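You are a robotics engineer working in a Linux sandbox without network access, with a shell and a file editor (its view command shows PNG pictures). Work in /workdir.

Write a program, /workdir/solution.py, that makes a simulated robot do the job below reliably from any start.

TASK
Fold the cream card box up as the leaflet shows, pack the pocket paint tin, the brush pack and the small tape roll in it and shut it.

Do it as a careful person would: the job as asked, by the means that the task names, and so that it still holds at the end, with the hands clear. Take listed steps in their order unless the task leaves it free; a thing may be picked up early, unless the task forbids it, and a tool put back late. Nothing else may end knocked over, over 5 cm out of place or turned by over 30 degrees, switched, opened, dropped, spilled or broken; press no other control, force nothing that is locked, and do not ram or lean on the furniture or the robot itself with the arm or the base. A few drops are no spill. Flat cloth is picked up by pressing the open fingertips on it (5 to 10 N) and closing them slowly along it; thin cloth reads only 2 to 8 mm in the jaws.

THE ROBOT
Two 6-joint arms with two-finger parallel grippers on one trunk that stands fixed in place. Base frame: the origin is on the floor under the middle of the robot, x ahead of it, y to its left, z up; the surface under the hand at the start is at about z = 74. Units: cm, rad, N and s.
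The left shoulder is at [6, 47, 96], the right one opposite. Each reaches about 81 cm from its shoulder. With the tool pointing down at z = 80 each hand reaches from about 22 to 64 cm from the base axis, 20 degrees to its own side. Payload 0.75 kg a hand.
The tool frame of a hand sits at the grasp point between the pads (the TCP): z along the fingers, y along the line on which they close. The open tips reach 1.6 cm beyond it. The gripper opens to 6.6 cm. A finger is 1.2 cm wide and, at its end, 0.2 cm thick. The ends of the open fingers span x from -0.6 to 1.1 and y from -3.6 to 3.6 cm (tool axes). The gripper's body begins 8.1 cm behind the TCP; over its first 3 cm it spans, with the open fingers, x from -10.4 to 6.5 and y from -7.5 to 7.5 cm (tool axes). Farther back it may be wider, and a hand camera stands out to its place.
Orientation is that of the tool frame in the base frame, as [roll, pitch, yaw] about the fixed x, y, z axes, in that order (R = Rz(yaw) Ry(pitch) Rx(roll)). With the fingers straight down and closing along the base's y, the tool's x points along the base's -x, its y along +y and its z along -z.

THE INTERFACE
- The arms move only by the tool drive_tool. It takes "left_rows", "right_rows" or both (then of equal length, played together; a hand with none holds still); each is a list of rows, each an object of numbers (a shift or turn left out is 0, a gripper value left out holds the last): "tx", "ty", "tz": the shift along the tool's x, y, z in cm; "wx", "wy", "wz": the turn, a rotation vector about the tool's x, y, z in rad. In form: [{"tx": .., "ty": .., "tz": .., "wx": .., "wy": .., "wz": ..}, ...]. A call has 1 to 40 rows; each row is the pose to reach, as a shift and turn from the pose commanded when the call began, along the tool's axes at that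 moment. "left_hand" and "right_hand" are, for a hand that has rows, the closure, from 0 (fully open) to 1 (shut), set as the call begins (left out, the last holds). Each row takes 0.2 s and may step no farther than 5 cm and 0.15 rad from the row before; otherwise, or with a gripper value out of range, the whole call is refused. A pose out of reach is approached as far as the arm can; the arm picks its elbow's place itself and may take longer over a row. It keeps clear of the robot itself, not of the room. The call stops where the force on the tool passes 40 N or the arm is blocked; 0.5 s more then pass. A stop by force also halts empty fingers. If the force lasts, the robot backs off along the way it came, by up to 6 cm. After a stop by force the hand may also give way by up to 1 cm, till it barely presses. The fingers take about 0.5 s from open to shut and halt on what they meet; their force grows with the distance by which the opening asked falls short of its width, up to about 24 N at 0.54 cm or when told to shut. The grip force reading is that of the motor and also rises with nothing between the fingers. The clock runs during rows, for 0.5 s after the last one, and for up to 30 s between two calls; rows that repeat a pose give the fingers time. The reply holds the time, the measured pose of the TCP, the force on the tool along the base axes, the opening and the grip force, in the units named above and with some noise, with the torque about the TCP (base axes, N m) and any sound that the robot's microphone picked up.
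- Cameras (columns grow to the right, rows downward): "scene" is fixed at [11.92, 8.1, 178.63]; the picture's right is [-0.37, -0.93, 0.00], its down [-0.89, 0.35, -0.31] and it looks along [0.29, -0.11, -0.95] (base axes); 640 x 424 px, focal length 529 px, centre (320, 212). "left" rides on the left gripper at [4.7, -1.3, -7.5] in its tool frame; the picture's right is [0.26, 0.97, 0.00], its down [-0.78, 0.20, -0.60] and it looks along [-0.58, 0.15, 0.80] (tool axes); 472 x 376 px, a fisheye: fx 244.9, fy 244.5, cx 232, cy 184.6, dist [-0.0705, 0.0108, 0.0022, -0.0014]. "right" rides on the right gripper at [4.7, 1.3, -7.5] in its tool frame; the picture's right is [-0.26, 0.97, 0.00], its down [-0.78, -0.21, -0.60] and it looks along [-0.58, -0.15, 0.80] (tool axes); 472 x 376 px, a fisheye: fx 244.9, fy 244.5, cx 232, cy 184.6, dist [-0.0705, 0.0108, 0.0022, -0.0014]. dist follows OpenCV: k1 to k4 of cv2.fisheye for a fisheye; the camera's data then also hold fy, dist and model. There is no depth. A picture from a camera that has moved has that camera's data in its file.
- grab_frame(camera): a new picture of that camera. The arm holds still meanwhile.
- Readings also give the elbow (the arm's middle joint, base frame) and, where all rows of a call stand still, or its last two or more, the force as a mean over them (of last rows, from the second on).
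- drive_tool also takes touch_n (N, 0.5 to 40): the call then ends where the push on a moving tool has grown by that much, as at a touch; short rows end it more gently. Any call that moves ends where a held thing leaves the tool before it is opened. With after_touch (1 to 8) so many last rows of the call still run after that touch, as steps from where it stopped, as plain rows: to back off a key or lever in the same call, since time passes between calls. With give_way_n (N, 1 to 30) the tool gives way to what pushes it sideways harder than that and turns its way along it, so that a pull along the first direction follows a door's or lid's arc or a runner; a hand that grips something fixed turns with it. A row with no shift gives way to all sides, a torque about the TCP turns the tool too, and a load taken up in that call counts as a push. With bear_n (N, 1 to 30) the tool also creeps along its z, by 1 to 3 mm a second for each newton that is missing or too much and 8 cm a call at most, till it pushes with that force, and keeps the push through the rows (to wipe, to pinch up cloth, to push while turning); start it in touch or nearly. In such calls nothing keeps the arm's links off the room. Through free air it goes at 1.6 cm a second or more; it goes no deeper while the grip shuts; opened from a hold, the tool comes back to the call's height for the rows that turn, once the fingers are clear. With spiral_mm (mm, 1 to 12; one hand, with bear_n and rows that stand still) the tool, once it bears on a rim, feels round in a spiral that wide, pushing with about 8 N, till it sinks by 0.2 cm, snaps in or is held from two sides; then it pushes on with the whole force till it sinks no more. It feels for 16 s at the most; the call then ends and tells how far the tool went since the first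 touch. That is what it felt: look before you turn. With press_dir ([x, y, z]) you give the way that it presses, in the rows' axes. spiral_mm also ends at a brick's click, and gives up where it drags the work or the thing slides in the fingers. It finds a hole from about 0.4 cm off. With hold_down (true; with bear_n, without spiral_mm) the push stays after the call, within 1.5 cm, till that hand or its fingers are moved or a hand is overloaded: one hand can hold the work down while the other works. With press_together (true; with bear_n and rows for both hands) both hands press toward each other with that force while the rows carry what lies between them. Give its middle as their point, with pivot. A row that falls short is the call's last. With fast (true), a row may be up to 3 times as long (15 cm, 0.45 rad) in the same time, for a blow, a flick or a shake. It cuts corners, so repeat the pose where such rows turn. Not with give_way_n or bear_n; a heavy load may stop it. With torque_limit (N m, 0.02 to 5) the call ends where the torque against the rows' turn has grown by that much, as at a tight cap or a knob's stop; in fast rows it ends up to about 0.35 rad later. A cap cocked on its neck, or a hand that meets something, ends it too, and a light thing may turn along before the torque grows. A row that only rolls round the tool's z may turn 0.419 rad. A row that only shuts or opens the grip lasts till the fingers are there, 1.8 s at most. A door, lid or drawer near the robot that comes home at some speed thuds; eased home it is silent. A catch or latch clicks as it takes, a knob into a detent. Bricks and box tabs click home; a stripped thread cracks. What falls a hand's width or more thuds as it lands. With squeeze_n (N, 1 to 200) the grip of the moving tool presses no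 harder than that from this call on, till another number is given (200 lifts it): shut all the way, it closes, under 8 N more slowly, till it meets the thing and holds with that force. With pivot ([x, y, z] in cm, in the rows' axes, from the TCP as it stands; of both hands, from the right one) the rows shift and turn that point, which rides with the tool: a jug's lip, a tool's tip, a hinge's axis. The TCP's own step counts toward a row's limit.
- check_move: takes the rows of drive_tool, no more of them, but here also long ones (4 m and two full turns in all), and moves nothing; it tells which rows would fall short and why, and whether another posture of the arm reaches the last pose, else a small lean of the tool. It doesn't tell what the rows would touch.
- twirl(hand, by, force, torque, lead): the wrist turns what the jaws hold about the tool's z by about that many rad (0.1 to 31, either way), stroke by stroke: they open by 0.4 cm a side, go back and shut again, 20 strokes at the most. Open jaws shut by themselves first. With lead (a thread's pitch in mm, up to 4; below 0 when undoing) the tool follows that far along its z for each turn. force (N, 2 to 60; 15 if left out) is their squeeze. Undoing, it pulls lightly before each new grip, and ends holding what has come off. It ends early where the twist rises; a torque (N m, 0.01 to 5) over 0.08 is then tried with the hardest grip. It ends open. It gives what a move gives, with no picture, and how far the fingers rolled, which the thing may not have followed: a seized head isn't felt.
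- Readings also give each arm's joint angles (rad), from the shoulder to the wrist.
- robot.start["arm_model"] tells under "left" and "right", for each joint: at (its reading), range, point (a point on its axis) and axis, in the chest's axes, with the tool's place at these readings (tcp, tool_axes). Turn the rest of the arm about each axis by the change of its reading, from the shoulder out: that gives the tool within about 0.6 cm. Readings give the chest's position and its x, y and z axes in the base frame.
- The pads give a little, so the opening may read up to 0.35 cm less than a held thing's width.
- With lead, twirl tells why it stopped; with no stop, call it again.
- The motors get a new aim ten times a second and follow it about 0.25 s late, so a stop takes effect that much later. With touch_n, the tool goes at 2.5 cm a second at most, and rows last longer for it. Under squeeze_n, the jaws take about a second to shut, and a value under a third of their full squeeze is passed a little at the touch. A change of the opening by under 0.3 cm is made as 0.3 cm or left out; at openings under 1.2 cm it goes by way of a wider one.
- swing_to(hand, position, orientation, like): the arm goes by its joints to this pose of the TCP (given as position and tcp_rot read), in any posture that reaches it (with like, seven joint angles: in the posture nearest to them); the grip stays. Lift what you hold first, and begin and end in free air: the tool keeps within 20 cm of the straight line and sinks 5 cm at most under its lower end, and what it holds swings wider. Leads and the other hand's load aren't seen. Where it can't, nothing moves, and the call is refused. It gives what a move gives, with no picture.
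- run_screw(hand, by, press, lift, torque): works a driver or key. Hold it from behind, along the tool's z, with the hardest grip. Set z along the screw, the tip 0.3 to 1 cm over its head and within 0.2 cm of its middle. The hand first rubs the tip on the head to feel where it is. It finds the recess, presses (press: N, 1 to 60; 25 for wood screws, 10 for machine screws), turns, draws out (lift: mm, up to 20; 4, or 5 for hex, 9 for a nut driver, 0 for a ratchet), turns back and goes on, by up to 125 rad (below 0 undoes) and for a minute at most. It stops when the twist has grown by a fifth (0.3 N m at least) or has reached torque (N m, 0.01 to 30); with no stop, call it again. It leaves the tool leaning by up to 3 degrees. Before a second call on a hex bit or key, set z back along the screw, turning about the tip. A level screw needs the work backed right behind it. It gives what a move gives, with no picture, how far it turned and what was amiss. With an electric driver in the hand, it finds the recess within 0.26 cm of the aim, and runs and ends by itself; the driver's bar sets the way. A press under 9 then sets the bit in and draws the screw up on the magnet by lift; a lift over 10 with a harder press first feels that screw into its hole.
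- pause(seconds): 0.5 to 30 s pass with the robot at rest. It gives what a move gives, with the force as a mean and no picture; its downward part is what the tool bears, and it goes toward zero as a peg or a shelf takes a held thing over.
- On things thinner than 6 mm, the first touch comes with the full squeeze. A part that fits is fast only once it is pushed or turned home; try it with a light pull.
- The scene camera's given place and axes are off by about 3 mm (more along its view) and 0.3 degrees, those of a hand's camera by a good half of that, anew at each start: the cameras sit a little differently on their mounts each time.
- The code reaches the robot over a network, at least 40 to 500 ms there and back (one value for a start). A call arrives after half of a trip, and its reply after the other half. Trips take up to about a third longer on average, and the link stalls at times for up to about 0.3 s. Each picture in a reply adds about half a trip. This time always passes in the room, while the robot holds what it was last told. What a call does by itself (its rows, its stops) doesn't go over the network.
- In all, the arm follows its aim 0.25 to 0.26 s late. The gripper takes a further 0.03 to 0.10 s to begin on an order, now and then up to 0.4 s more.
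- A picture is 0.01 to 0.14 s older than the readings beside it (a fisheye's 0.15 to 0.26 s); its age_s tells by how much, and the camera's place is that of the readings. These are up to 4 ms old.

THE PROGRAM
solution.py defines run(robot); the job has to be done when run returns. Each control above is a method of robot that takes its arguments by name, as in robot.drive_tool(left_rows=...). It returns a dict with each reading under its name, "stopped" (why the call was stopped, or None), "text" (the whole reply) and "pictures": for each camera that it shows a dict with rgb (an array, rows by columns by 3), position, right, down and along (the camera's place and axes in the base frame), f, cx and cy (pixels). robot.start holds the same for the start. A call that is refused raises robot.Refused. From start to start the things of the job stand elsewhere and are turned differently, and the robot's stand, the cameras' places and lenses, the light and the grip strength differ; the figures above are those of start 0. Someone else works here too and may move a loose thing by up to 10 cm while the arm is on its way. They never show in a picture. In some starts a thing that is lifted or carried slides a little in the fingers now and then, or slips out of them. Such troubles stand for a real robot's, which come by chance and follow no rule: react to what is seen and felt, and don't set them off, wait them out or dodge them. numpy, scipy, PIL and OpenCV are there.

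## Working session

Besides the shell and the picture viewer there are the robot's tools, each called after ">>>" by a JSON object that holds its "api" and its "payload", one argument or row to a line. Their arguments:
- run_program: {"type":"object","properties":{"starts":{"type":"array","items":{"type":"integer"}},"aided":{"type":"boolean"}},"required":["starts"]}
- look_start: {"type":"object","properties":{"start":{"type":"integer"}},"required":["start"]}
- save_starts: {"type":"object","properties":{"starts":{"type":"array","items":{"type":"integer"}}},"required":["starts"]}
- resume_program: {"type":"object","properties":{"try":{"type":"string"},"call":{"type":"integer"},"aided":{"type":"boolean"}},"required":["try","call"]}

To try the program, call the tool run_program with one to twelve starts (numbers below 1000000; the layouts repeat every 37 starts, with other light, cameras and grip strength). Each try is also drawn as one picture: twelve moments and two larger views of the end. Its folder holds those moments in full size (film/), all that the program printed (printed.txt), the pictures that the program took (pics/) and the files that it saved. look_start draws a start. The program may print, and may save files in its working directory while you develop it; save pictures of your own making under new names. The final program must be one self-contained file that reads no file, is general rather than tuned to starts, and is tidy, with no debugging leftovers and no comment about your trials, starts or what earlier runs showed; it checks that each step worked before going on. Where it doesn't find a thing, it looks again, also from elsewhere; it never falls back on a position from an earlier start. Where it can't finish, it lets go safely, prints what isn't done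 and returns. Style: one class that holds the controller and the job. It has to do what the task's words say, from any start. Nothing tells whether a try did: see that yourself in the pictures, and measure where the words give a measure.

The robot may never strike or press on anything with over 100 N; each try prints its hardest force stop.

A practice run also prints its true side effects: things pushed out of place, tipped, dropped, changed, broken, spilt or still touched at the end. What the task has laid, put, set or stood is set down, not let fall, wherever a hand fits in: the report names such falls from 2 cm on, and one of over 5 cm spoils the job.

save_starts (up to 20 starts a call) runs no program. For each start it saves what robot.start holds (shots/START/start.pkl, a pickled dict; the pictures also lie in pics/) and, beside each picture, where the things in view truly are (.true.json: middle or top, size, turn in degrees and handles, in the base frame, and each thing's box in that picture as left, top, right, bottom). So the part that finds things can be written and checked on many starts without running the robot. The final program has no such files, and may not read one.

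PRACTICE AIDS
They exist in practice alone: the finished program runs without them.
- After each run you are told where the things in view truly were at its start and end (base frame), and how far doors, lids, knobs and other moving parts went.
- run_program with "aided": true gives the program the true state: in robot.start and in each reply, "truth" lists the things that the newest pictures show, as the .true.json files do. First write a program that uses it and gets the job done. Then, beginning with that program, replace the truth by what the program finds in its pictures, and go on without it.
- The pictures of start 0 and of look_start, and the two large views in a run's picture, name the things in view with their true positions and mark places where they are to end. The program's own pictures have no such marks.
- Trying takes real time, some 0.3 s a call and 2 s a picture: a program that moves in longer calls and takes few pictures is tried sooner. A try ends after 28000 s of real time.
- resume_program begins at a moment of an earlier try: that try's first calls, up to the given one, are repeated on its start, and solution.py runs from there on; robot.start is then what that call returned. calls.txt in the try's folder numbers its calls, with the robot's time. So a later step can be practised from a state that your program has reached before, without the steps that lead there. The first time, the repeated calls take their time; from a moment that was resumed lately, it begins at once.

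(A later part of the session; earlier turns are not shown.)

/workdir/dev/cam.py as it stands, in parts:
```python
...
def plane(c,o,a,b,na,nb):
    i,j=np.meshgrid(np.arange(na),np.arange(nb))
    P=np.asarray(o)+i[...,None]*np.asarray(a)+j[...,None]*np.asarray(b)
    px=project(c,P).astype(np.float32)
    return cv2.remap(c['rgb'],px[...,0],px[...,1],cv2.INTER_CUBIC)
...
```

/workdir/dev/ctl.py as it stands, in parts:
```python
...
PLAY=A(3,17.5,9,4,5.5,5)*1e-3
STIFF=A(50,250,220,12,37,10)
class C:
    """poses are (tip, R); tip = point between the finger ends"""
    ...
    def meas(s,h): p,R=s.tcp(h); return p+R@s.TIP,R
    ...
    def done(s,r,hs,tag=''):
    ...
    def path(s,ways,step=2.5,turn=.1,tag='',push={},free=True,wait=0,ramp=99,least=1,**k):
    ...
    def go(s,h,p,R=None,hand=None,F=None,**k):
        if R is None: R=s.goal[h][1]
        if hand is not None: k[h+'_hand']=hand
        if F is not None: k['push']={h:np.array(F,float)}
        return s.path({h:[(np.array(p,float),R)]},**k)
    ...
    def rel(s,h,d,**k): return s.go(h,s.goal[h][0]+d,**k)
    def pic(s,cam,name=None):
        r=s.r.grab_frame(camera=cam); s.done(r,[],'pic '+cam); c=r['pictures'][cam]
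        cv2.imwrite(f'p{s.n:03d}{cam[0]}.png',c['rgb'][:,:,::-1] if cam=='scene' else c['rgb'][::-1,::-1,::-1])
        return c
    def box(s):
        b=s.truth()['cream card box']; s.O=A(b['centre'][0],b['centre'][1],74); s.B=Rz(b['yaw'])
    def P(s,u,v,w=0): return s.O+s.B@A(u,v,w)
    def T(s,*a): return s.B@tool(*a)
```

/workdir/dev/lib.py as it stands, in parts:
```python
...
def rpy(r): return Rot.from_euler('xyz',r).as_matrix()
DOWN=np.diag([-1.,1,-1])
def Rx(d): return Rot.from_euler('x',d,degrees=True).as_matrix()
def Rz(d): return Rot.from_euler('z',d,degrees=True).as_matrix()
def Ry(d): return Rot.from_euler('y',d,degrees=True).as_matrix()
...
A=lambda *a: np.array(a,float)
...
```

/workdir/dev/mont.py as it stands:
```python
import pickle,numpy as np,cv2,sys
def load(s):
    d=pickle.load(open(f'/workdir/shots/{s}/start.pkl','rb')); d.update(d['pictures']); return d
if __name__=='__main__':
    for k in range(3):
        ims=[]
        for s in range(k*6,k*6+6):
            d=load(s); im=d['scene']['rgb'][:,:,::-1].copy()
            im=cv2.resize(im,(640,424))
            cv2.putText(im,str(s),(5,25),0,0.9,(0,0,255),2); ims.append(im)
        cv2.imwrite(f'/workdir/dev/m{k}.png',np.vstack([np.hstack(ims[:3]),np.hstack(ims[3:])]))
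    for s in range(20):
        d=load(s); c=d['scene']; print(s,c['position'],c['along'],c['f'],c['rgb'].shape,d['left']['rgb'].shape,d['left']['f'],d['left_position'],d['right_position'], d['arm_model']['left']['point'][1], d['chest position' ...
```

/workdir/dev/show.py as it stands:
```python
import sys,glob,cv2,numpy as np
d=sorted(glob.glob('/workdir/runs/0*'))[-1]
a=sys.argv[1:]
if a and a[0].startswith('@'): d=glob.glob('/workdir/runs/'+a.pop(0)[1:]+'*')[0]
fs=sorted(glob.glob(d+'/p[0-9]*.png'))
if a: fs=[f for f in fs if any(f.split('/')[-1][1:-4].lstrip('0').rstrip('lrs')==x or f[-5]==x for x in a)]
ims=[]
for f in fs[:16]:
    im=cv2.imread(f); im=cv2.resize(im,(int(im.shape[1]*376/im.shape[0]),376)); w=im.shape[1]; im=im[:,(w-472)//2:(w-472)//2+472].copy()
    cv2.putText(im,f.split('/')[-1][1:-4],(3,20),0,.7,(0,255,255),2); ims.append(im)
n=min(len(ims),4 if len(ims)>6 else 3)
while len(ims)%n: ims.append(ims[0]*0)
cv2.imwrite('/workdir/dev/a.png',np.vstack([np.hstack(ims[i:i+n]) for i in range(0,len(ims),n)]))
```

```bash
cd /workdir/dev; ./lg; python3 show.py
```

```text
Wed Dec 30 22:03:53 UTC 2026
/workdir/runs/010_start13
#1 l[0.74 3.94 5.53] e[-0.26 -0.06 -0.47] F[ 1 -2 3] g0.0 B[39.9,2.0,74.1],0.0,0
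#2 l[0.74 4.18 1.49] e[-0.26 0.18 -0.01] F[-2 2 3] g0.0 B[39.9,2.0,74.1],0.0,0
#3 l[1.12 3.86 0.48] e[ 0.12 -0.14 0.18] F[-6 5 6] g0.0 B[39.9,2.0,74.1],0.0,0
#4 l[1.09 4. 0.41] e[ 0.09 -0. 0.11] F[ 0 -4 17] g0.0 B[39.9,2.1,74.1],0.0,0
0 de [52.33  0.31  0.54  3.55 11.33  3.79] dtau [ 7.95  1.16  1.73  0.76  2.49 -0.06] K 152
1 de [ 1.25 23.54 -1.2  -8.96  0.13  6.88] dtau [-0.25  2.87 -0.67 -0.16 -0.88 -0.11] K 122
2 de [-1.24  1.4  20.02 -2.35  6.9  -6.22] dtau [ 0.35  2.44  4.37 -0.57  1.68 -0.03] K 218
3 de [ 18.66 -12.03  -1.48  28.43 -11.89  14.39] dtau [ 3.36 -3.21 -3.18  1.34 -0.48  0.48] K 47
4 de [ 5.58  1.08 -1.1  -6.32 27.67  3.  ] dtau [ 0.71 -3.05 -0.01  0.18  1.36  0.05] K 49
#20 r[-11.62 -5.24 7.76] e[ 0.11 -0.24 -0.69] F[-4 -9 1] g6.6 B[40.1,2.3,74.1],0.0,0
#21 r[-10.81 -5.28 1.57] e[ 0.22 -0.28 -0.09] F[-5 -9 4] g6.6 B[40.1,2.3,74.1],0.0,0
#22 r[-11.07 -4.94 0.67] e[-0.04 0.06 -0.09] F[ -5 -12 6] g6.6 B[40.1,2.3,74.1],0.0,0
#23 r[-10.54 -5.06 0.62] e[-0.21 -0.06 -0.05] F[-14 -13 8] g6.6 B[40.1,2.3,74.1],0.0,0
#24 r[-6.76 -6.87 0.82] e[ 3.57 -1.87 0.15] F[-7 0 0] g6.6 B[42.4,3.3,74.1],13.0,0
#25 pic right B[42.4,3.3,74.1],13.0,0
#26 r[-6.85 -8.92 1.2 ] e[ 3.75 -3.18 0.35] F[ 2 3 -4] g6.6 B[43.3,3.7,74.1],20.0,0
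#27 r[-6.94 -9.03 1.24] e[ 3.64 -3.3 0.12] F[ 5 4 -5] g6.6 B[43.3,3.7,74.1],20.0,0
#28 r[-7.14 -8.94 1.16] e[ 3.41 -3.21 -0.23] F[ 7 5 -6] g6.6 B[43.3,3.7,74.1],20.0,0
#29 pic right B[43.3,3.7,74.1],20.0,0
#30 r[-6.68 -8.67 1.87] e[ 3.81 -2.93 0.13] F[ 0 -1 -6] g6.6 B[43.2,3.7,74.1],20.0,0
#31 r[-6.32 -9.04 2.29] e[ 4.03 -3.31 0.03] F[ 2 2 -6] g6.6 B[43.2,3.7,74.1],20.0,0
#32 r[-6.29 -8.93 2.92] e[ 3.79 -3.2 -0. ] F[ 2 1 -5] g6.6 B[43.2,3.7,74.1],20.0,0
#33 pic right B[43.2,3.7,74.1],20.0,0
#34 r[-6.43 -8.77 3.26] e[ 3.24 -3.04 -0.36] F[ 0 -1 -5] g6.6 B[43.2,3.6,74.1],20.0,0
#35 r[-6.5 -8.36 4.09] e[ 2.27 -2.62 -0.51] F[-2 -2 -5] g6.6 B[43.2,3.6,74.1],20.0,0
#36 r[-6.27 -7.59 4.56] e[ 1.36 -1.85 -0.77] F[-9 -8 1] g6.6 B[43.2,3.6,74.1],20.0,0
#37 pic right B[43.2,3.6,74.1],20.0,0
#38 r[-5.83 -6. 3.82] e[-0.01 -0.26 -0.14] F[ -9 -10 1] g6.6 B[43.1,3.6,74.1],20.0,0
#39 pic right B[43.1,3.6,74.1],20.0,0
#40 r[-10.84 -5.89 3.57] e[-0.02 -0.15 -0.39] F[ 9 8 -4] g6.6 B[43.1,3.6,74.1],20.0,0
#41 pic right B[43.1,3.6,74.1],20.0,0
```

```bash
cd /workdir; sed -i 's/STIFF=A(50,250,220,12,37,10)/STIFF=A(150,200,218,45,48,20)/' dev/ctl.py; cat > solution.py <<'E'
import sys,time; sys.path.insert(0,'/workdir/dev')
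from ctl import *
def run(robot):
    c=C(robot); c.box(); P=c.P
    v=-1
    c.go('left',P(5,v,6),c.T(30,90,90),hand=1.0)
    c.go('left',P(5,v,1.5),step=1)
    c.go('left',P(5,v,0.3),step=.4,F=(0,0,-2))
    c.rel('left',A(0,0,0),F=(-3,0,-20),least=4)
    R=c.B@Ry(-8)@Rx(8)@Rz(90)@DOWN; off=R@A(0,3.3,0)
    c.go('right',P(-15,v,8)-off,R)
    c.box()
    c.go('right',P(-14.3,v,1.2)-off,step=1)
    c.go('right',P(-14.3,v,0.3)-off,step=.4,F=(0,0,-1))
    z=c.meas('right')[0][2]+off[2]-74
    c.go('right',P(-13.6,v,z)-off,step=.3,F=(2,0,-1))
    c.go('right',P(-13.6,v,z)-off,least=5,F=(9,0,0))
    c.pic('right')
    u=(c.B.T@(c.meas('right')[0]+off-c.O))[0]; r=4.95; u+=r
    for a in [2,5,8,12,18,26,35,50,65]:
        t=np.radians(a)
        c.go('right',P(u-r*np.cos(t),v,z+r*np.sin(t))-off,step=.15,F=(9*np.cos(t),0,-6*np.sin(t)))
        if a in(8,26): c.pic('right')
    c.pic('right')
    c.go('right',P(-9,v,3.5)-off,step=.3)
    c.pic('right')
    c.go('right',P(-14,v,3.5)-off,step=.5)
    c.pic('right')
E
```

```text
(no output)
```

>>> {"api": "run_program", "payload": {
  "starts": [13],
  "aided": true
}}

```text
start 13: the program ran to its end; ended at 50 s after 26 calls; force stops 0; side effects: kit box is still touched; picture: runs/011_start13/film.png
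truly, at the start (base frame, cm): cream card box middle [39.9, 2.0, 74.1], turned 0.0 degrees; pocket paint tin middle [62.4, -29.0, 74.8], turned -166.0 degrees; cream card box inside top [39.9, 2.2, 74.3], turned 0.0 degrees; brush pack middle [41.8, -26.2, 74.8], turned 32.0 degrees; small tape roll middle [28.0, -22.1, 74.9], turned 157.0 degrees; cream card box left side middle [28.8, 2.1, 74.1], turned to 0.0 degrees (shut 90.0, open 0.0); cream card box front wall middle [39.9, -8.6, 74.1], turned to -0.0 degrees (shut 90.0, open 0.0); cream card box back wall middle [39.9, 12.7, 74.1], turned to -0.0 degrees (shut 90.0, open 0.0); cream card box left front ear middle [28.8, -8.7, 74.1], turned to -0.0 degrees (shut 90.0, open 0.0); cream card box left back ear middle [28.8, 12.7, 74.1], turned to 0.0 degrees (shut 90.0, open 0.0); cream card box wall top middle [39.9, -11.4, 74.1], turned to -0.0 degrees (shut 90.0, open 0.0); cream card box right side middle [51.0, 2.0, 74.1], turned to 0.0 degrees (shut 90.0, open 0.0); cream card box inner wall middle [39.9, -14.1, 74.1], turned to 0.0 degrees (shut 90.0, open 0.0); cream card box right front ear middle [51.0, -8.7, 74.1], turned to -0.0 degrees (shut 90.0, open 0.0); cream card box right back ear middle [51.0, 12.6, 74.1], turned to 0.0 degrees (shut 90.0, open 0.0); cream card box lid middle [40.0, 22.8, 74.1], turned to 0.0 degrees (shut 90.0, open 0.0)
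truly, at the end (base frame, cm): cream card box middle [40.5, 2.5, 74.1], turned -2.0 degrees; pocket paint tin middle [62.4, -29.0, 74.8], turned -166.0 degrees; cream card box inside top [40.5, 2.7, 74.3], turned -2.0 degrees; brush pack middle [41.8, -26.2, 74.8], turned 32.0 degrees; small tape roll middle [28.0, -22.1, 74.9], turned 157.0 degrees; cream card box left side middle [29.6, 2.9, 75.2], turned to 25.7 degrees (shut 90.0, open 0.0); cream card box right side middle [51.6, 2.2, 74.2], turned to 0.0 degrees (shut 90.0, open 0.0); cream card box left front ear middle [29.3, -7.9, 75.2], turned to 0.0 degrees (shut 90.0, open 0.0); cream card box back wall middle [40.8, 13.2, 74.2], turned to 0.0 degrees (shut 90.0, open 0.0); cream card box right back ear middle [51.9, 12.7, 74.2], turned to 0.0 degrees (shut 90.0, open 0.0); cream card box front wall middle [40.1, -8.1, 74.2], turned to 0.0 degrees (shut 90.0, open 0.0); cream card box right front ear middle [51.2, -8.6, 74.2], turned to 0.0 degrees (shut 90.0, open 0.0); cream card box left back ear middle [30.0, 13.4, 75.2], turned to 0.0 degrees (shut 90.0, open 0.0); cream card box wall top middle [40.0, -10.9, 74.2], turned to -0.0 degrees (shut 90.0, open 0.0); cream card box inner wall middle [39.9, -13.6, 74.2], turned to -0.0 degrees (shut 90.0, open 0.0); cream card box lid middle [41.1, 23.2, 74.2], turned to -0.0 degrees (shut 90.0, open 0.0)
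truly, parts that move: cream card box left side turns from 90 (shut) to 0 (open) degrees: 0 at the start, 0 to 50.4 on the way, 25.7 at the end; cream card box front wall turns from 90 (shut) to 0 (open) degrees: -0 at the start, -0 to -0 on the way, 0 at the end; cream card box back wall turns from 90 (shut) to 0 (open) degrees: -0 at the start, -0 to -0 on the way, 0 at the end; cream card box left front ear turns from 90 (shut) to 0 (open) degrees: -0 at the start, -0 to -0 on the way, 0 at the end; cream card box left back ear turns from 90 (shut) to 0 (open) degrees: 0 at the start, 0 to 0 on the way, 0 at the end; cream card box wall top turns from 90 (shut) to 0 (open) degrees: -0 at the start, -0 to -0 on the way, -0 at the end; cream card box right side turns from 90 (shut) to 0 (open) degrees: 0 at the start, 0 to 0 on the way, 0 at the end; cream card box inner wall turns from 90 (shut) to 0 (open) degrees: 0 at the start, 0 to 0 on the way, -0 at the end
```

```bash
cd /workdir/dev; ./lg; python3 show.py
```

```text
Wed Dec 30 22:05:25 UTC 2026
/workdir/runs/011_start13
#1 l[ 4.9 -1. 5.53] e[-0.1 -0. -0.47] F[ 2 -2 3] g0.0 B[39.9,2.0,74.1],0.0,0
#2 l[ 5.01 -1.22 1.72] e[ 0.01 -0.22 0.22] F[-7 7 3] g0.0 B[39.9,2.0,74.1],0.0,0
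#3 l[ 4.91 -1.01 0.44] e[-0.09 -0.01 0.14] F[-9 8 8] g0.0 B[40.0,1.9,74.1],0.0,0
#4 l[ 4.92 -1.04 0.37] e[-0.08 -0.04 0.07] F[ 13 -10 23] g0.0 B[40.0,1.9,74.1],0.0,0
#5 r[-11.43 -1.54 7.99] e[ 0.3 -0.54 -0.47] F[ -4 -10 1] g6.6 B[40.0,1.9,74.1],0.0,0
#6 r[-11.19 -1.14 1.22] e[-0.16 -0.14 -0.44] F[0 2 4] g6.6 B[40.0,1.9,74.1],0.0,0
#7 r[-11.01 -1.06 0.73] e[ 0.02 -0.06 -0.03] F[ 0 2 14] g6.6 B[40.0,1.9,74.1],0.0,0
#8 r[-10.73 -0.86 0.72] e[-0.4 0.14 -0.01] F[-10 -15 9] g6.6 B[40.0,1.9,74.1],0.0,0
#9 r[-10.55 -0.88 0.71] e[-0.22 0.12 -0.02] F[-16 -9 7] g6.6 B[40.0,2.0,74.1],0.0,0
#10 pic right B[40.0,2.0,74.1],0.0,0
#11 r[-10.54 -0.84 0.74] e[ 0.01 0.16 -0.16] F[-5 10 -2] g6.6 B[40.0,2.0,74.1],0.0,0
#12 r[-10.53 -0.94 0.78] e[ 0. 0.06 -0.38] F[-9 4 -6] g6.6 B[40.0,1.9,74.1],0.0,0
#13 r[-10.5 -1.09 0.79] e[ 0. -0.09 -0.63] F[-9 4 -6] g6.6 ls=1B[40.0,1.9,74.1],1.0,0
#14 pic right ls=1B[40.0,1.9,74.1],1.0,0
#15 r[-10.52 -1.22 0.9 ] e[-0.08 -0.22 -0.86] F[-7 6 -6] g6.6 ls=2B[40.0,1.9,74.1],1.0,0
#16 r[-10.47 -1.19 1.18] e[-0.17 -0.19 -1.08] F[-12 -2 -8] g6.6 ls=6B[40.0,1.9,74.1],1.0,0
#17 r[-10.43 -1.14 1.42] e[-0.39 -0.14 -1.48] F[-11 2 -8] g6.6 ls=8B[40.0,1.9,74.1],1.0,0
#18 pic right ls=9B[40.0,1.9,74.1],1.0,0
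#19 r[-10.31 -1.15 1.94] e[-0.66 -0.15 -1.63] F[-9 5 -8] g6.6 ls=15B[40.0,1.9,74.1],1.0,0
#20 r[-9.94 -1.14 2.87] e[-1.16 -0.14 -1.65] F[-12 1 -5] g6.6 ls=27B[40.0,1.9,74.1],1.0,0
#21 r[-9.24 -1. 3.86] e[-1.55 -0. -1.35] F[-19 -14 5] g6.6 ls=42B[40.0,2.0,74.1],1.0,0
#22 pic right ls=43B[40.0,2.0,74.1],1.0,0
#23 r[-8.26 0.25 4.51] e[-2.53 1.25 0.55] F[-24 -19 14] g6.6 ls=50B[40.5,2.6,74.1],-2.0,0
#24 pic right ls=50B[40.5,2.6,74.1],-2.0,0
#25 r[-9.02 -1.99 2.99] e[ 1.71 -0.99 -0.97] F[ 7 12 -4] g6.6 ls=26B[40.5,2.5,74.1],-2.0,0
#26 pic right ls=26B[40.5,2.5,74.1],-2.0,0
```

```bash
cd /workdir; cat > solution.py <<'E'
import sys,time; sys.path.insert(0,'/workdir/dev')
from ctl import *
def run(robot):
    c=C(robot,'../011_start13/st/26.pkl'); c.box(); P=c.P
    R=c.B@Ry(-20)@Rx(25)@Rz(90)@DOWN; off=R@A(0,3.3,0); v=-5
    c.go('right',P(-15,-1,5)-off)
    c.go('right',P(-15,v,5)-off,R)
    c.go('right',P(-14.5,v,1.2)-off,R,step=1)
    c.go('right',P(-12,v,1.2)-off,step=.5)
    for u,z in [(-10.5,2.5),(-9,3),(-7.5,3),(-6.5,2.7),(-5.7,2.2),(-5.2,1.6)]:
        c.go('right',P(u,v,z)-off,step=.4,free=False)
        if u>-7: c.pic('right')
        c.go('right',P(-12,v,2.5)-off,step=.7,free=False,tag='back')
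    c.done(robot.pause(seconds=20),[],'pause')
    c.pic('right')
E
```

```text
(no output)
```

>>> {"api": "resume_program", "payload": {
  "try": "011_start13",
  "call": 26,
  "aided": true
}}

```text
start 13: the program ran to its end; ended at 119 s after 21 calls; force stops 0; side effects: kit box is still touched; picture: runs/012_start13/film.png
truly, at the start (base frame, cm): cream card box middle [39.9, 2.0, 74.1], turned 0.0 degrees; pocket paint tin middle [62.4, -29.0, 74.8], turned -166.0 degrees; cream card box inside top [39.9, 2.2, 74.3], turned 0.0 degrees; brush pack middle [41.8, -26.2, 74.8], turned 32.0 degrees; small tape roll middle [28.0, -22.1, 74.9], turned 157.0 degrees; cream card box left side middle [28.8, 2.1, 74.1], turned to 0.0 degrees (shut 90.0, open 0.0); cream card box front wall middle [39.9, -8.6, 74.1], turned to -0.0 degrees (shut 90.0, open 0.0); cream card box back wall middle [39.9, 12.7, 74.1], turned to -0.0 degrees (shut 90.0, open 0.0); cream card box left front ear middle [28.8, -8.7, 74.1], turned to -0.0 degrees (shut 90.0, open 0.0); cream card box left back ear middle [28.8, 12.7, 74.1], turned to 0.0 degrees (shut 90.0, open 0.0); cream card box wall top middle [39.9, -11.4, 74.1], turned to -0.0 degrees (shut 90.0, open 0.0); cream card box right side middle [51.0, 2.0, 74.1], turned to 0.0 degrees (shut 90.0, open 0.0); cream card box inner wall middle [39.9, -14.1, 74.1], turned to 0.0 degrees (shut 90.0, open 0.0); cream card box right front ear middle [51.0, -8.7, 74.1], turned to -0.0 degrees (shut 90.0, open 0.0); cream card box right back ear middle [51.0, 12.6, 74.1], turned to 0.0 degrees (shut 90.0, open 0.0); cream card box lid middle [40.0, 22.8, 74.1], turned to 0.0 degrees (shut 90.0,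 open 0.0)
truly, at the end (base frame, cm): cream card box middle [40.8, 2.8, 74.1], turned -1.0 degrees; pocket paint tin middle [62.4, -29.0, 74.8], turned -166.0 degrees; cream card box inside top [40.8, 3.0, 74.3], turned -1.0 degrees; brush pack middle [41.8, -26.2, 74.8], turned 32.0 degrees; small tape roll middle [28.0, -22.1, 74.9], turned 157.0 degrees; cream card box left front ear middle [31.3, -7.7, 76.5], turned to -6.4 degrees (shut 90.0, open 0.0); cream card box right side middle [51.9, 2.6, 74.2], turned to 0.0 degrees (shut 90.0, open 0.0); cream card box left side middle [31.8, 3.0, 76.6], turned to 82.8 degrees (shut 90.0, open 0.0); cream card box front wall middle [40.5, -7.8, 74.2], turned to 0.1 degrees (shut 90.0, open 0.0); cream card box back wall middle [41.0, 13.5, 74.2], turned to 0.0 degrees (shut 90.0, open 0.0); cream card box right back ear middle [52.1, 13.2, 74.2], turned to 0.0 degrees (shut 90.0, open 0.0); cream card box wall top middle [40.5, -10.6, 74.2], turned to -0.0 degrees (shut 90.0, open 0.0); cream card box right front ear middle [51.6, -8.2, 74.2], turned to 0.0 degrees (shut 90.0, open 0.0); cream card box inner wall middle [40.4, -13.3, 74.2], turned to -0.0 degrees (shut 90.0, open 0.0); cream card box left back ear middle [31.7, 13.6, 76.5], turned to -6.4 degrees (shut 90.0, open 0.0); cream card box lid middle [41.2, 23.6, 74.2], turned to -0.0 degrees (shut 90.0, open 0.0)
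truly, parts that move: cream card box left side turns from 90 (shut) to 0 (open) degrees: 0 at the start, 0 to 142.9 on the way, 82.8 at the end; cream card box front wall turns from 90 (shut) to 0 (open) degrees: -0 at the start, -0 to 0.1 on the way, 0.1 at the end; cream card box back wall turns from 90 (shut) to 0 (open) degrees: -0 at the start, -0 to 0.1 on the way, 0 at the end; cream card box left front ear turns from 90 (shut) to 0 (open) degrees: -0 at the start, -17.5 to -0 on the way, -6.4 at the end; cream card box left back ear turns from 90 (shut) to 0 (open) degrees: 0 at the start, -17.5 to 0 on the way, -6.4 at the end; cream card box wall top turns from 90 (shut) to 0 (open) degrees: -0 at the start, -0 to -0 on the way, -0 at the end; cream card box right side turns from 90 (shut) to 0 (open) degrees: 0 at the start, 0 to 0 on the way, 0 at the end; cream card box inner wall turns from 90 (shut) to 0 (open) degrees: 0 at the start, 0 to 0 on the way, -0 at the end
```

```bash
cd /workdir/dev; ./lg; python3 show.py
```

```text
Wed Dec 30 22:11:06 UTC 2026
/workdir/runs/012_start13
#27 r[-11.3 -1.36 5.91] e[ 0.6 -0.36 -0.22] F[-1 -3 -5] g6.6 ls=26B[40.5,2.5,74.1],-2.0,0
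#28 r[-11.75 -4.9 6.16] e[0.15 0.1 0.03] F[ 3 8 -4] g6.6 ls=26B[40.5,2.5,74.1],-2.0,0
#29 r[-11.42 -4.87 2.66] e[-0.02 0.13 0.33] F[-3 -6 5] g6.6 ls=26B[40.4,2.5,74.1],-2.0,0
#30 r[-9.38 -4.63 2.29] e[-0.48 0.37 -0.04] F[-7 -6 6] g6.6 ls=33B[40.4,2.5,74.1],-2.0,0
#31 r[-7.72 -5.1 3.39] e[-0.32 -0.1 -0.24] F[-4 2 -6] g6.6 ls=57B[40.4,2.5,74.1],-2.0,0
#32 back r[-8.8 -5.42 3.24] e[ 0.1 -0.42 -0.39] F[ 4 9 -6] g6.6 ls=45B[40.4,2.5,74.1],-2.0,0
#33 r[-6.69 -4.92 3.76] e[-0.79 0.08 -0.36] F[-14 -12 5] g6.6 ls=74B[40.4,2.5,74.1],-2.0,0
#34 back r[-8.63 -5.35 3.55] e[ 0.26 -0.35 -0.08] F[ 4 9 -6] g6.6 ls=49B[40.4,2.5,74.1],-2.0,0
#35 r[-5.25 -4.99 3.62] e[-0.85 0.01 -0.51] F[-12 -10 2] g6.6 ls=114B[40.4,2.5,74.1],-2.0,0
#36 back r[-8.46 -5.42 3.53] e[ 0.44 -0.42 -0.1 ] F[ 4 9 -5] g6.6 ls=59B[40.4,2.5,74.1],-2.0,0
#37 r[-4.47 -4.93 3.37] e[-1.07 0.07 -0.46] F[-15 -12 5] g6.6 lbe=-1 lfe=-1 ls=135B[40.4,2.5,74.1],-2.0,0
#38 pic right lbe=-2 lfe=-2 ls=135B[40.4,2.5,74.1],-2.0,0
#39 back r[-8.58 -5.48 3.46] e[ 0.32 -0.48 -0.17] F[ 4 9 -4] g6.6 lbe=-1 lfe=-1 ls=72B[40.4,2.5,74.1],-2.0,0
#40 r[-4.46 -4.84 2.93] e[-1.87 0.16 -0.4 ] F[-25 -19 11] g6.6 lbe=-8 lfe=-8 ls=139B[40.5,2.6,74.1],-1.0,0
#41 pic right lbe=-12 lfe=-12 ls=141B[40.5,2.6,74.1],-1.0,0
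#42 back r[-8.49 -5.39 3.5 ] e[ 0.41 -0.39 -0.13] F[ 4 9 -6] g6.6 lbe=-1 lfe=-1 ls=79B[40.5,2.6,74.1],-1.0,0
#43 r[-4.19 -4.61 2.73] e[-2.1 0.39 -0. ] F[-27 -21 17] g6.6 lbe=-15 lfe=-15 ls=142B[40.8,2.9,74.1],-1.0,0
#44 pic right lbe=-18 lfe=-18 ls=143B[40.9,2.9,74.1],-1.0,0
#45 back r[-8.61 -5.39 3.51] e[ 0.28 -0.39 -0.12] F[ 5 8 -5] g6.6 lbe=-6 lfe=-6 ls=83B[40.9,2.9,74.1],-1.0,0
#46 pause lbe=-6 lfe=-6 ls=83B[40.8,2.8,74.1],-1.0,0
#47 pic right lbe=-6 lfe=-6 ls=83B[40.8,2.8,74.1],-1.0,0
```

View /workdir/dev/a.png

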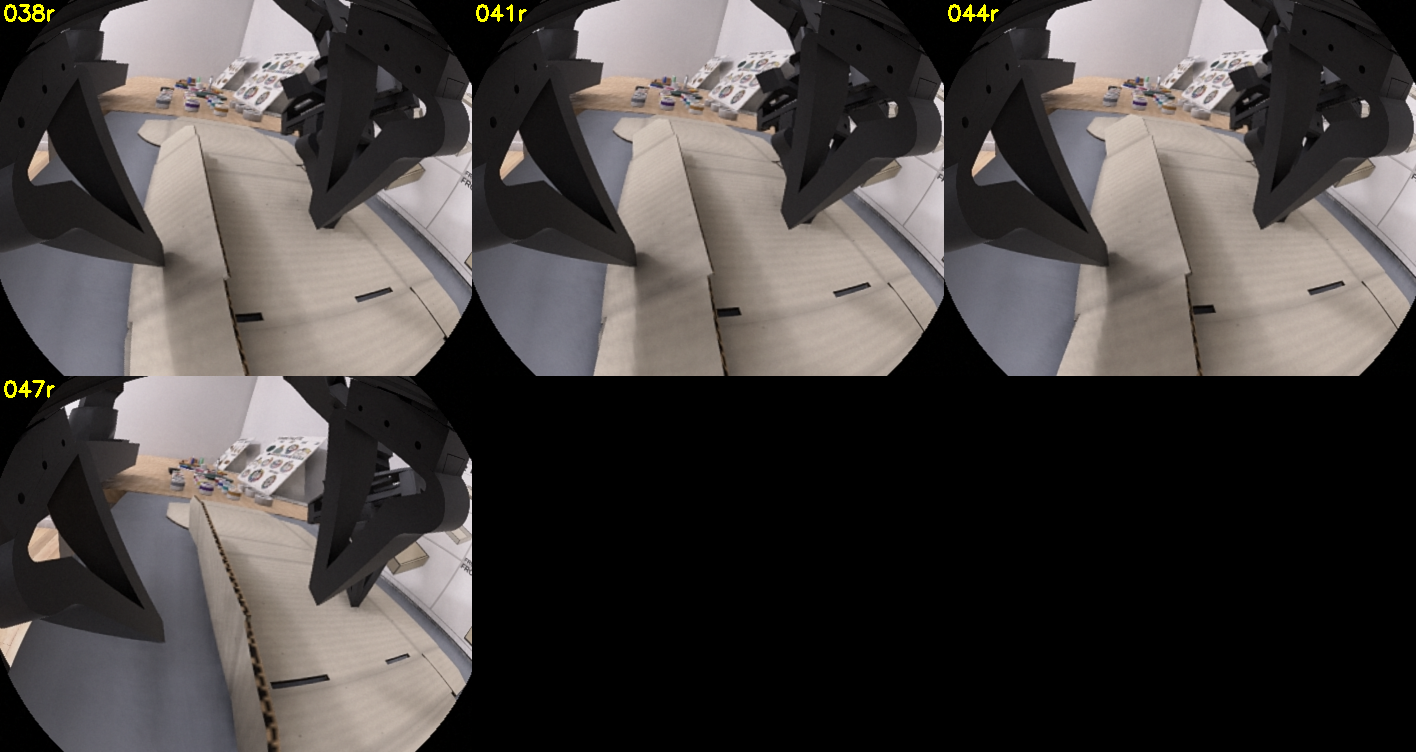

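```bash
cd /workdir; cat > solution.py <<'E'
import sys,time; sys.path.insert(0,'/workdir/dev')
from ctl import *
def run(robot):
    c=C(robot,'../011_start13/st/26.pkl'); c.box(); P=c.P
    R=c.B@Ry(-20)@Rx(25)@Rz(90)@DOWN; off=R@A(0,3.3,0); v=-5
    c.go('right',P(-15,-1,5)-off)
    c.go('right',P(-15,v,5)-off,R)
    c.go('right',P(-14.5,v,1.2)-off,R,step=1)
    c.go('right',P(-12,v,1.2)-off,step=.5)
    c.go('right',P(-10.5,v,2.8)-off,step=.5)
    for u,z,t in [(-7.2,3.3,0),(-7.2,3.3,0),(-7.2,3.3,5),(-7.2,3.3,25),(-7.2,3.3,25),(-5.6,3.2,0),(-5.6,3.2,5),(-5.6,3.2,25)]:
        c.go('right',P(u,v,z)-off,step=1,free=False)
        if t: c.done(robot.pause(seconds=t),[],'pause%d'%t)
        c.go('right',P(-13.5,v,2.5)-off,step=1.5,free=False,tag='back')
    c.done(robot.pause(seconds=20),[],'pause')
E
```

```text
(no output)
```

>>> {"api": "resume_program", "payload": {
  "try": "011_start13",
  "call": 26,
  "aided": true
}}

```text
start 13: the program ran to its end; ended at 209 s after 27 calls; force stops 0; side effects: kit box is still touched; picture: runs/013_start13/film.png
truly, at the start (base frame, cm): cream card box middle [39.9, 2.0, 74.1], turned 0.0 degrees; pocket paint tin middle [62.4, -29.0, 74.8], turned -166.0 degrees; cream card box inside top [39.9, 2.2, 74.3], turned 0.0 degrees; brush pack middle [41.8, -26.2, 74.8], turned 32.0 degrees; small tape roll middle [28.0, -22.1, 74.9], turned 157.0 degrees; cream card box left side middle [28.8, 2.1, 74.1], turned to 0.0 degrees (shut 90.0, open 0.0); cream card box front wall middle [39.9, -8.6, 74.1], turned to -0.0 degrees (shut 90.0, open 0.0); cream card box back wall middle [39.9, 12.7, 74.1], turned to -0.0 degrees (shut 90.0, open 0.0); cream card box left front ear middle [28.8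, -8.7, 74.1], turned to -0.0 degrees (shut 90.0, open 0.0); cream card box left back ear middle [28.8, 12.7, 74.1], turned to 0.0 degrees (shut 90.0, open 0.0); cream card box wall top middle [39.9, -11.4, 74.1], turned to -0.0 degrees (shut 90.0, open 0.0); cream card box right side middle [51.0, 2.0, 74.1], turned to 0.0 degrees (shut 90.0, open 0.0); cream card box inner wall middle [39.9, -14.1, 74.1], turned to 0.0 degrees (shut 90.0, open 0.0); cream card box right front ear middle [51.0, -8.7, 74.1], turned to -0.0 degrees (shut 90.0, open 0.0); cream card box right back ear middle [51.0, 12.6, 74.1], turned to 0.0 degrees (shut 90.0, open 0.0); cream card box lid middle [40.0, 22.8, 74.1], turned to 0.0 degrees (shut 90.0, open 0.0)
truly, at the end (base frame, cm): cream card box middle [40.3, 2.4, 74.1], turned -1.0 degrees; pocket paint tin middle [62.4, -29.0, 74.8], turned -166.0 degrees; cream card box inside top [40.3, 2.6, 74.3], turned -1.0 degrees; brush pack middle [41.8, -26.2, 74.8], turned 32.0 degrees; small tape roll middle [28.0, -22.1, 74.9], turned 157.0 degrees; cream card box left front ear middle [31.2, -8.2, 76.6], turned to -0.9 degrees (shut 90.0, open 0.0); cream card box right side middle [51.4, 2.3, 74.2], turned to 0.0 degrees (shut 90.0, open 0.0); cream card box left side middle [31.4, 2.6, 76.6], turned to 84.0 degrees (shut 90.0, open 0.0); cream card box back wall middle [40.4, 13.1, 74.1], turned to 0.0 degrees (shut 90.0, open 0.0); cream card box right back ear middle [51.5, 12.8, 74.2], turned to 0.0 degrees (shut 90.0, open 0.0); cream card box front wall middle [40.1, -8.2, 74.2], turned to 0.0 degrees (shut 90.0, open 0.0); cream card box right front ear middle [51.2, -8.5, 74.2], turned to 0.0 degrees (shut 90.0, open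 0.0); cream card box wall top middle [40.1, -11.0, 74.2], turned to -0.0 degrees (shut 90.0, open 0.0); cream card box inner wall middle [40.0, -13.7, 74.2], turned to -0.0 degrees (shut 90.0, open 0.0); cream card box left back ear middle [31.5, 13.1, 76.6], turned to -0.9 degrees (shut 90.0, open 0.0); cream card box lid middle [40.6, 23.2, 74.2], turned to -0.0 degrees (shut 90.0, open 0.0)
truly, parts that move: cream card box left side turns from 90 (shut) to 0 (open) degrees: 0 at the start, 0 to 141 on the way, 84 at the end; cream card box front wall turns from 90 (shut) to 0 (open) degrees: -0 at the start, -0 to -0 on the way, 0 at the end; cream card box back wall turns from 90 (shut) to 0 (open) degrees: -0 at the start, -0 to -0 on the way, 0 at the end; cream card box left front ear turns from 90 (shut) to 0 (open) degrees: -0 at the start, -13.4 to -0 on the way, -0.9 at the end; cream card box left back ear turns from 90 (shut) to 0 (open) degrees: 0 at the start, -13.4 to 0 on the way, -0.9 at the end; cream card box wall top turns from 90 (shut) to 0 (open) degrees: -0 at the start, -0 to -0 on the way, -0 at the end; cream card box right side turns from 90 (shut) to 0 (open) degrees: 0 at the start, 0 to 0 on the way, 0 at the end; cream card box inner wall turns from 90 (shut) to 0 (open) degrees: 0 at the start, 0 to 0 on the way, -0 at the end
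```

```bash
cd /workdir/dev; ./lg 23 | sed 's/B\[.*//'
```

```text
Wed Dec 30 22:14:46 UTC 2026
/workdir/runs/013_start13
#31 r[-7.69 -5.25 3.55] e[-0.29 -0.25 -0.38] F[-4 0 -8] g6.6 ls=58
#32 r[-4.53 -4.92 4.28] e[-0.43 0.08 -0.15] F[-11 -9 2] g6.6 ls=122
#33 back r[-9.71 -5.16 3.59] e[ 0.69 -0.16 -0.04] F[ 4 8 -7] g6.6 ls=62
#34 r[-4.33 -4.95 4.55] e[-0.23 0.05 0.12] F[-10 -9 2] g6.6 ls=123
#35 back r[-9.72 -5.16 3.69] e[ 0.67 -0.16 0.06] F[ 4 9 -6] g6.6 ls=66
#36 r[-4.33 -4.99 4.46] e[-0.23 0.01 0.03] F[-11 -8 2] g6.6 ls=124
#37 pause5 ls=127
#38 back r[-9.75 -5.06 3.7 ] e[ 0.65 -0.06 0.07] F[ 4 9 -5] g6.6 ls=74
#39 r[-4.37 -4.96 4.43] e[-0.28 0.04 0.01] F[-9 -8 2] g6.6 ls=124
#40 pause25 ls=130
#41 back r[-9.79 -5. 3.8 ] e[ 0.61 -0. 0.17] F[ 4 8 -6] g6.6 ls=77
#42 r[-4.17 -5.03 4.65] e[-0.07 -0.03 0.22] F[-10 -8 2] g6.6 ls=125
#43 pause25 ls=130
#44 back r[-9.9 -5.28 3.85] e[ 0.5 -0.28 0.22] F[ 3 9 -5] g6.6 ls=77
#45 r[-3.39 -4.87 4.24] e[-0.89 0.13 -0.09] F[-15 -14 6] g6.6 lbe=-5 lfe=-5 ls=138
#46 back r[-9.91 -5.2 3.75] e[ 0.49 -0.2 0.12] F[ 4 9 -5] g6.6 lbe=-1 lfe=-1 ls=79
#47 r[-3.44 -4.83 4.28] e[-0.94 0.17 -0.05] F[-16 -11 4] g6.6 lbe=-4 lfe=-4 ls=137
#48 pause5 lbe=-9 lfe=-9 ls=139
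#49 back r[-9.88 -5.04 3.83] e[ 0.52 -0.04 0.2 ] F[ 4 9 -5] g6.6 lbe=-1 lfe=-1 ls=82
#50 r[-3.4 -4.84 4.27] e[-0.9 0.16 -0.06] F[-13 -8 4] g6.6 lbe=-5 lfe=-5 ls=137
#51 pause25 lbe=-13 lfe=-13 ls=141
#52 back r[-9.74 -5.08 3.83] e[ 0.66 -0.08 0.2 ] F[ 4 9 -6] g6.6 lbe=-1 lfe=-1 ls=84
#53 pause lbe=-1 lfe=-1 ls=84
```

```bash
cd /workdir/dev
python3 - <<'E'
from cam import *
from mont import load
ims=[]
S=4
for s in range(20):
    c=load(s)['scene']
    im=plane(c,[85,65,74],[0,-1/S,0],[-1/S,0,0],115*S,80*S)[:,:,::-1].copy()
    f=lambda x,y:(int((65-y)*S),int((85-x)*S))
    for r in (59,70): 
        cv2.circle(im,f(6,47),r*S,(0,200,0),1); cv2.circle(im,f(6,-47),r*S,(0,0,255),1)
    cv2.putText(im,str(s),(5,25),0,.8,(0,0,255),2); ims.append(im)
cv2.imwrite('a.png',np.vstack([np.hstack(ims[i:i+4]) for i in range(0,20,4)]))
E
```

```text
(no output)
```

View /workdir/dev/a.png

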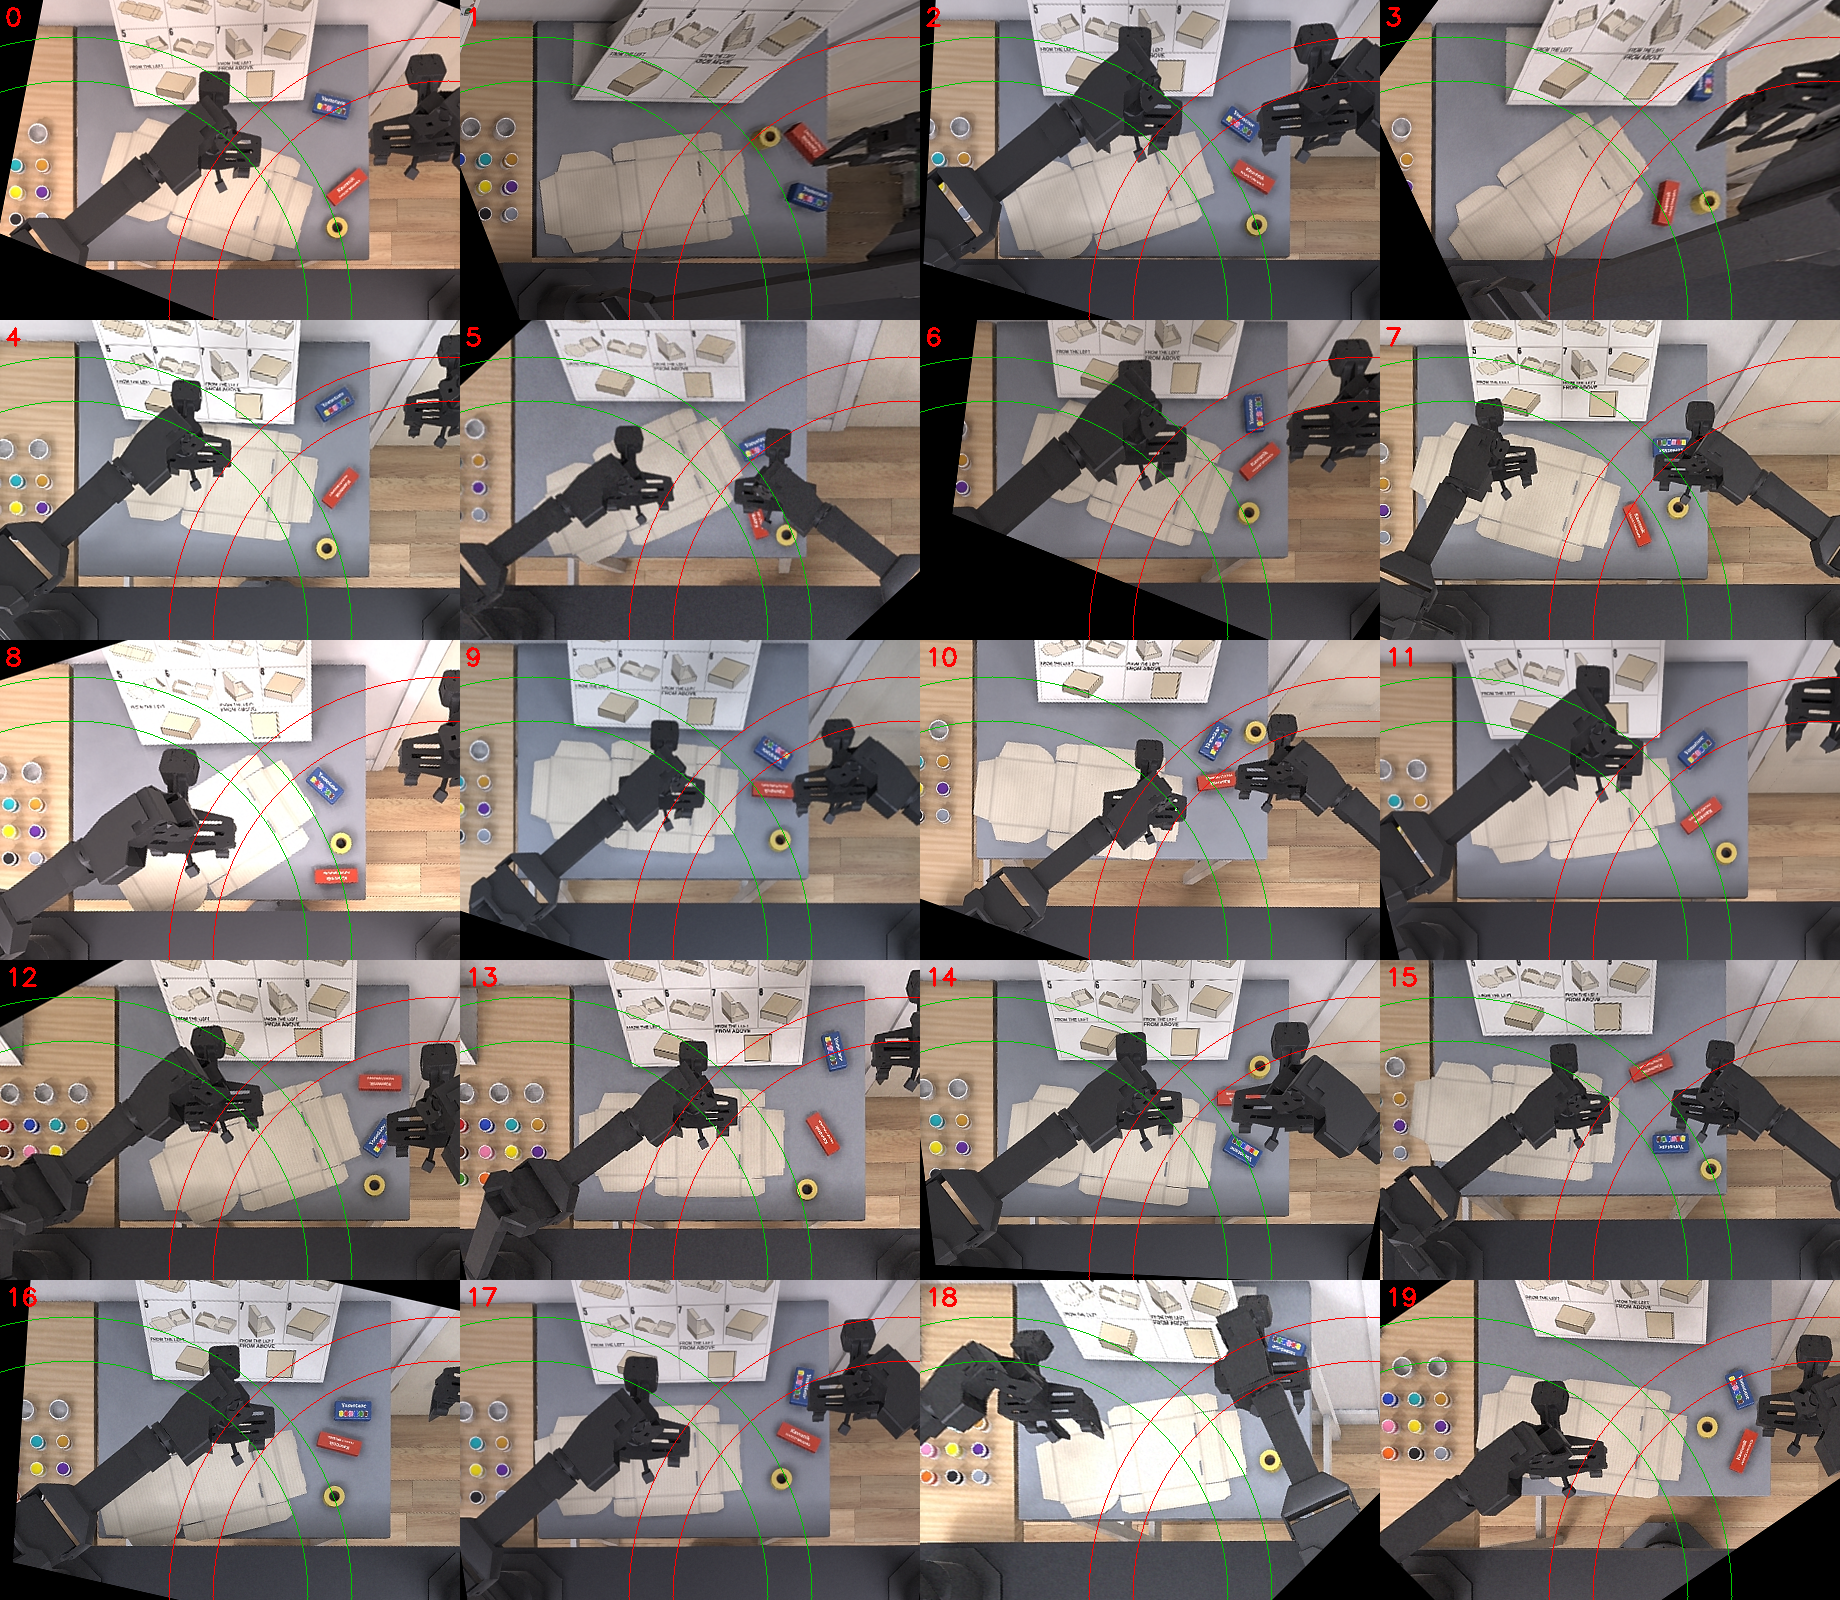

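```bash
cd /workdir/dev
python3 - <<'E'
from cam import *
from lib import *
from mont import load
ims=[]
for h,sg in (('left',1),('left',-1),('right',1),('right',-1)):
    d=load(10); c=d[h]; p=np.array(d[h+'_position']); R=rpy(d[h+'_tcp_rot']); S=50
    im=plane(c,p+R@A(-3,3.3*sg,-6),R@A(1/S,0,0),R@A(0,0,1/S),7*S,9*S)[:,:,::-1]
    im=(255*(im/255.)**.5).astype(np.uint8)
    for x in range(-3,4): cv2.line(im,((x+3)*S,0),((x+3)*S,9*S),(0,0,255) if x==0 else (0,160,0),1)
    for z in range(-6,3): cv2.line(im,(0,(z+6)*S),(7*S,(z+6)*S),(0,0,255) if z==0 else (0,160,0),1)
    ims.append(im)
cv2.imwrite('a.png',np.hstack(ims))
E
```

```text
(no output)
```

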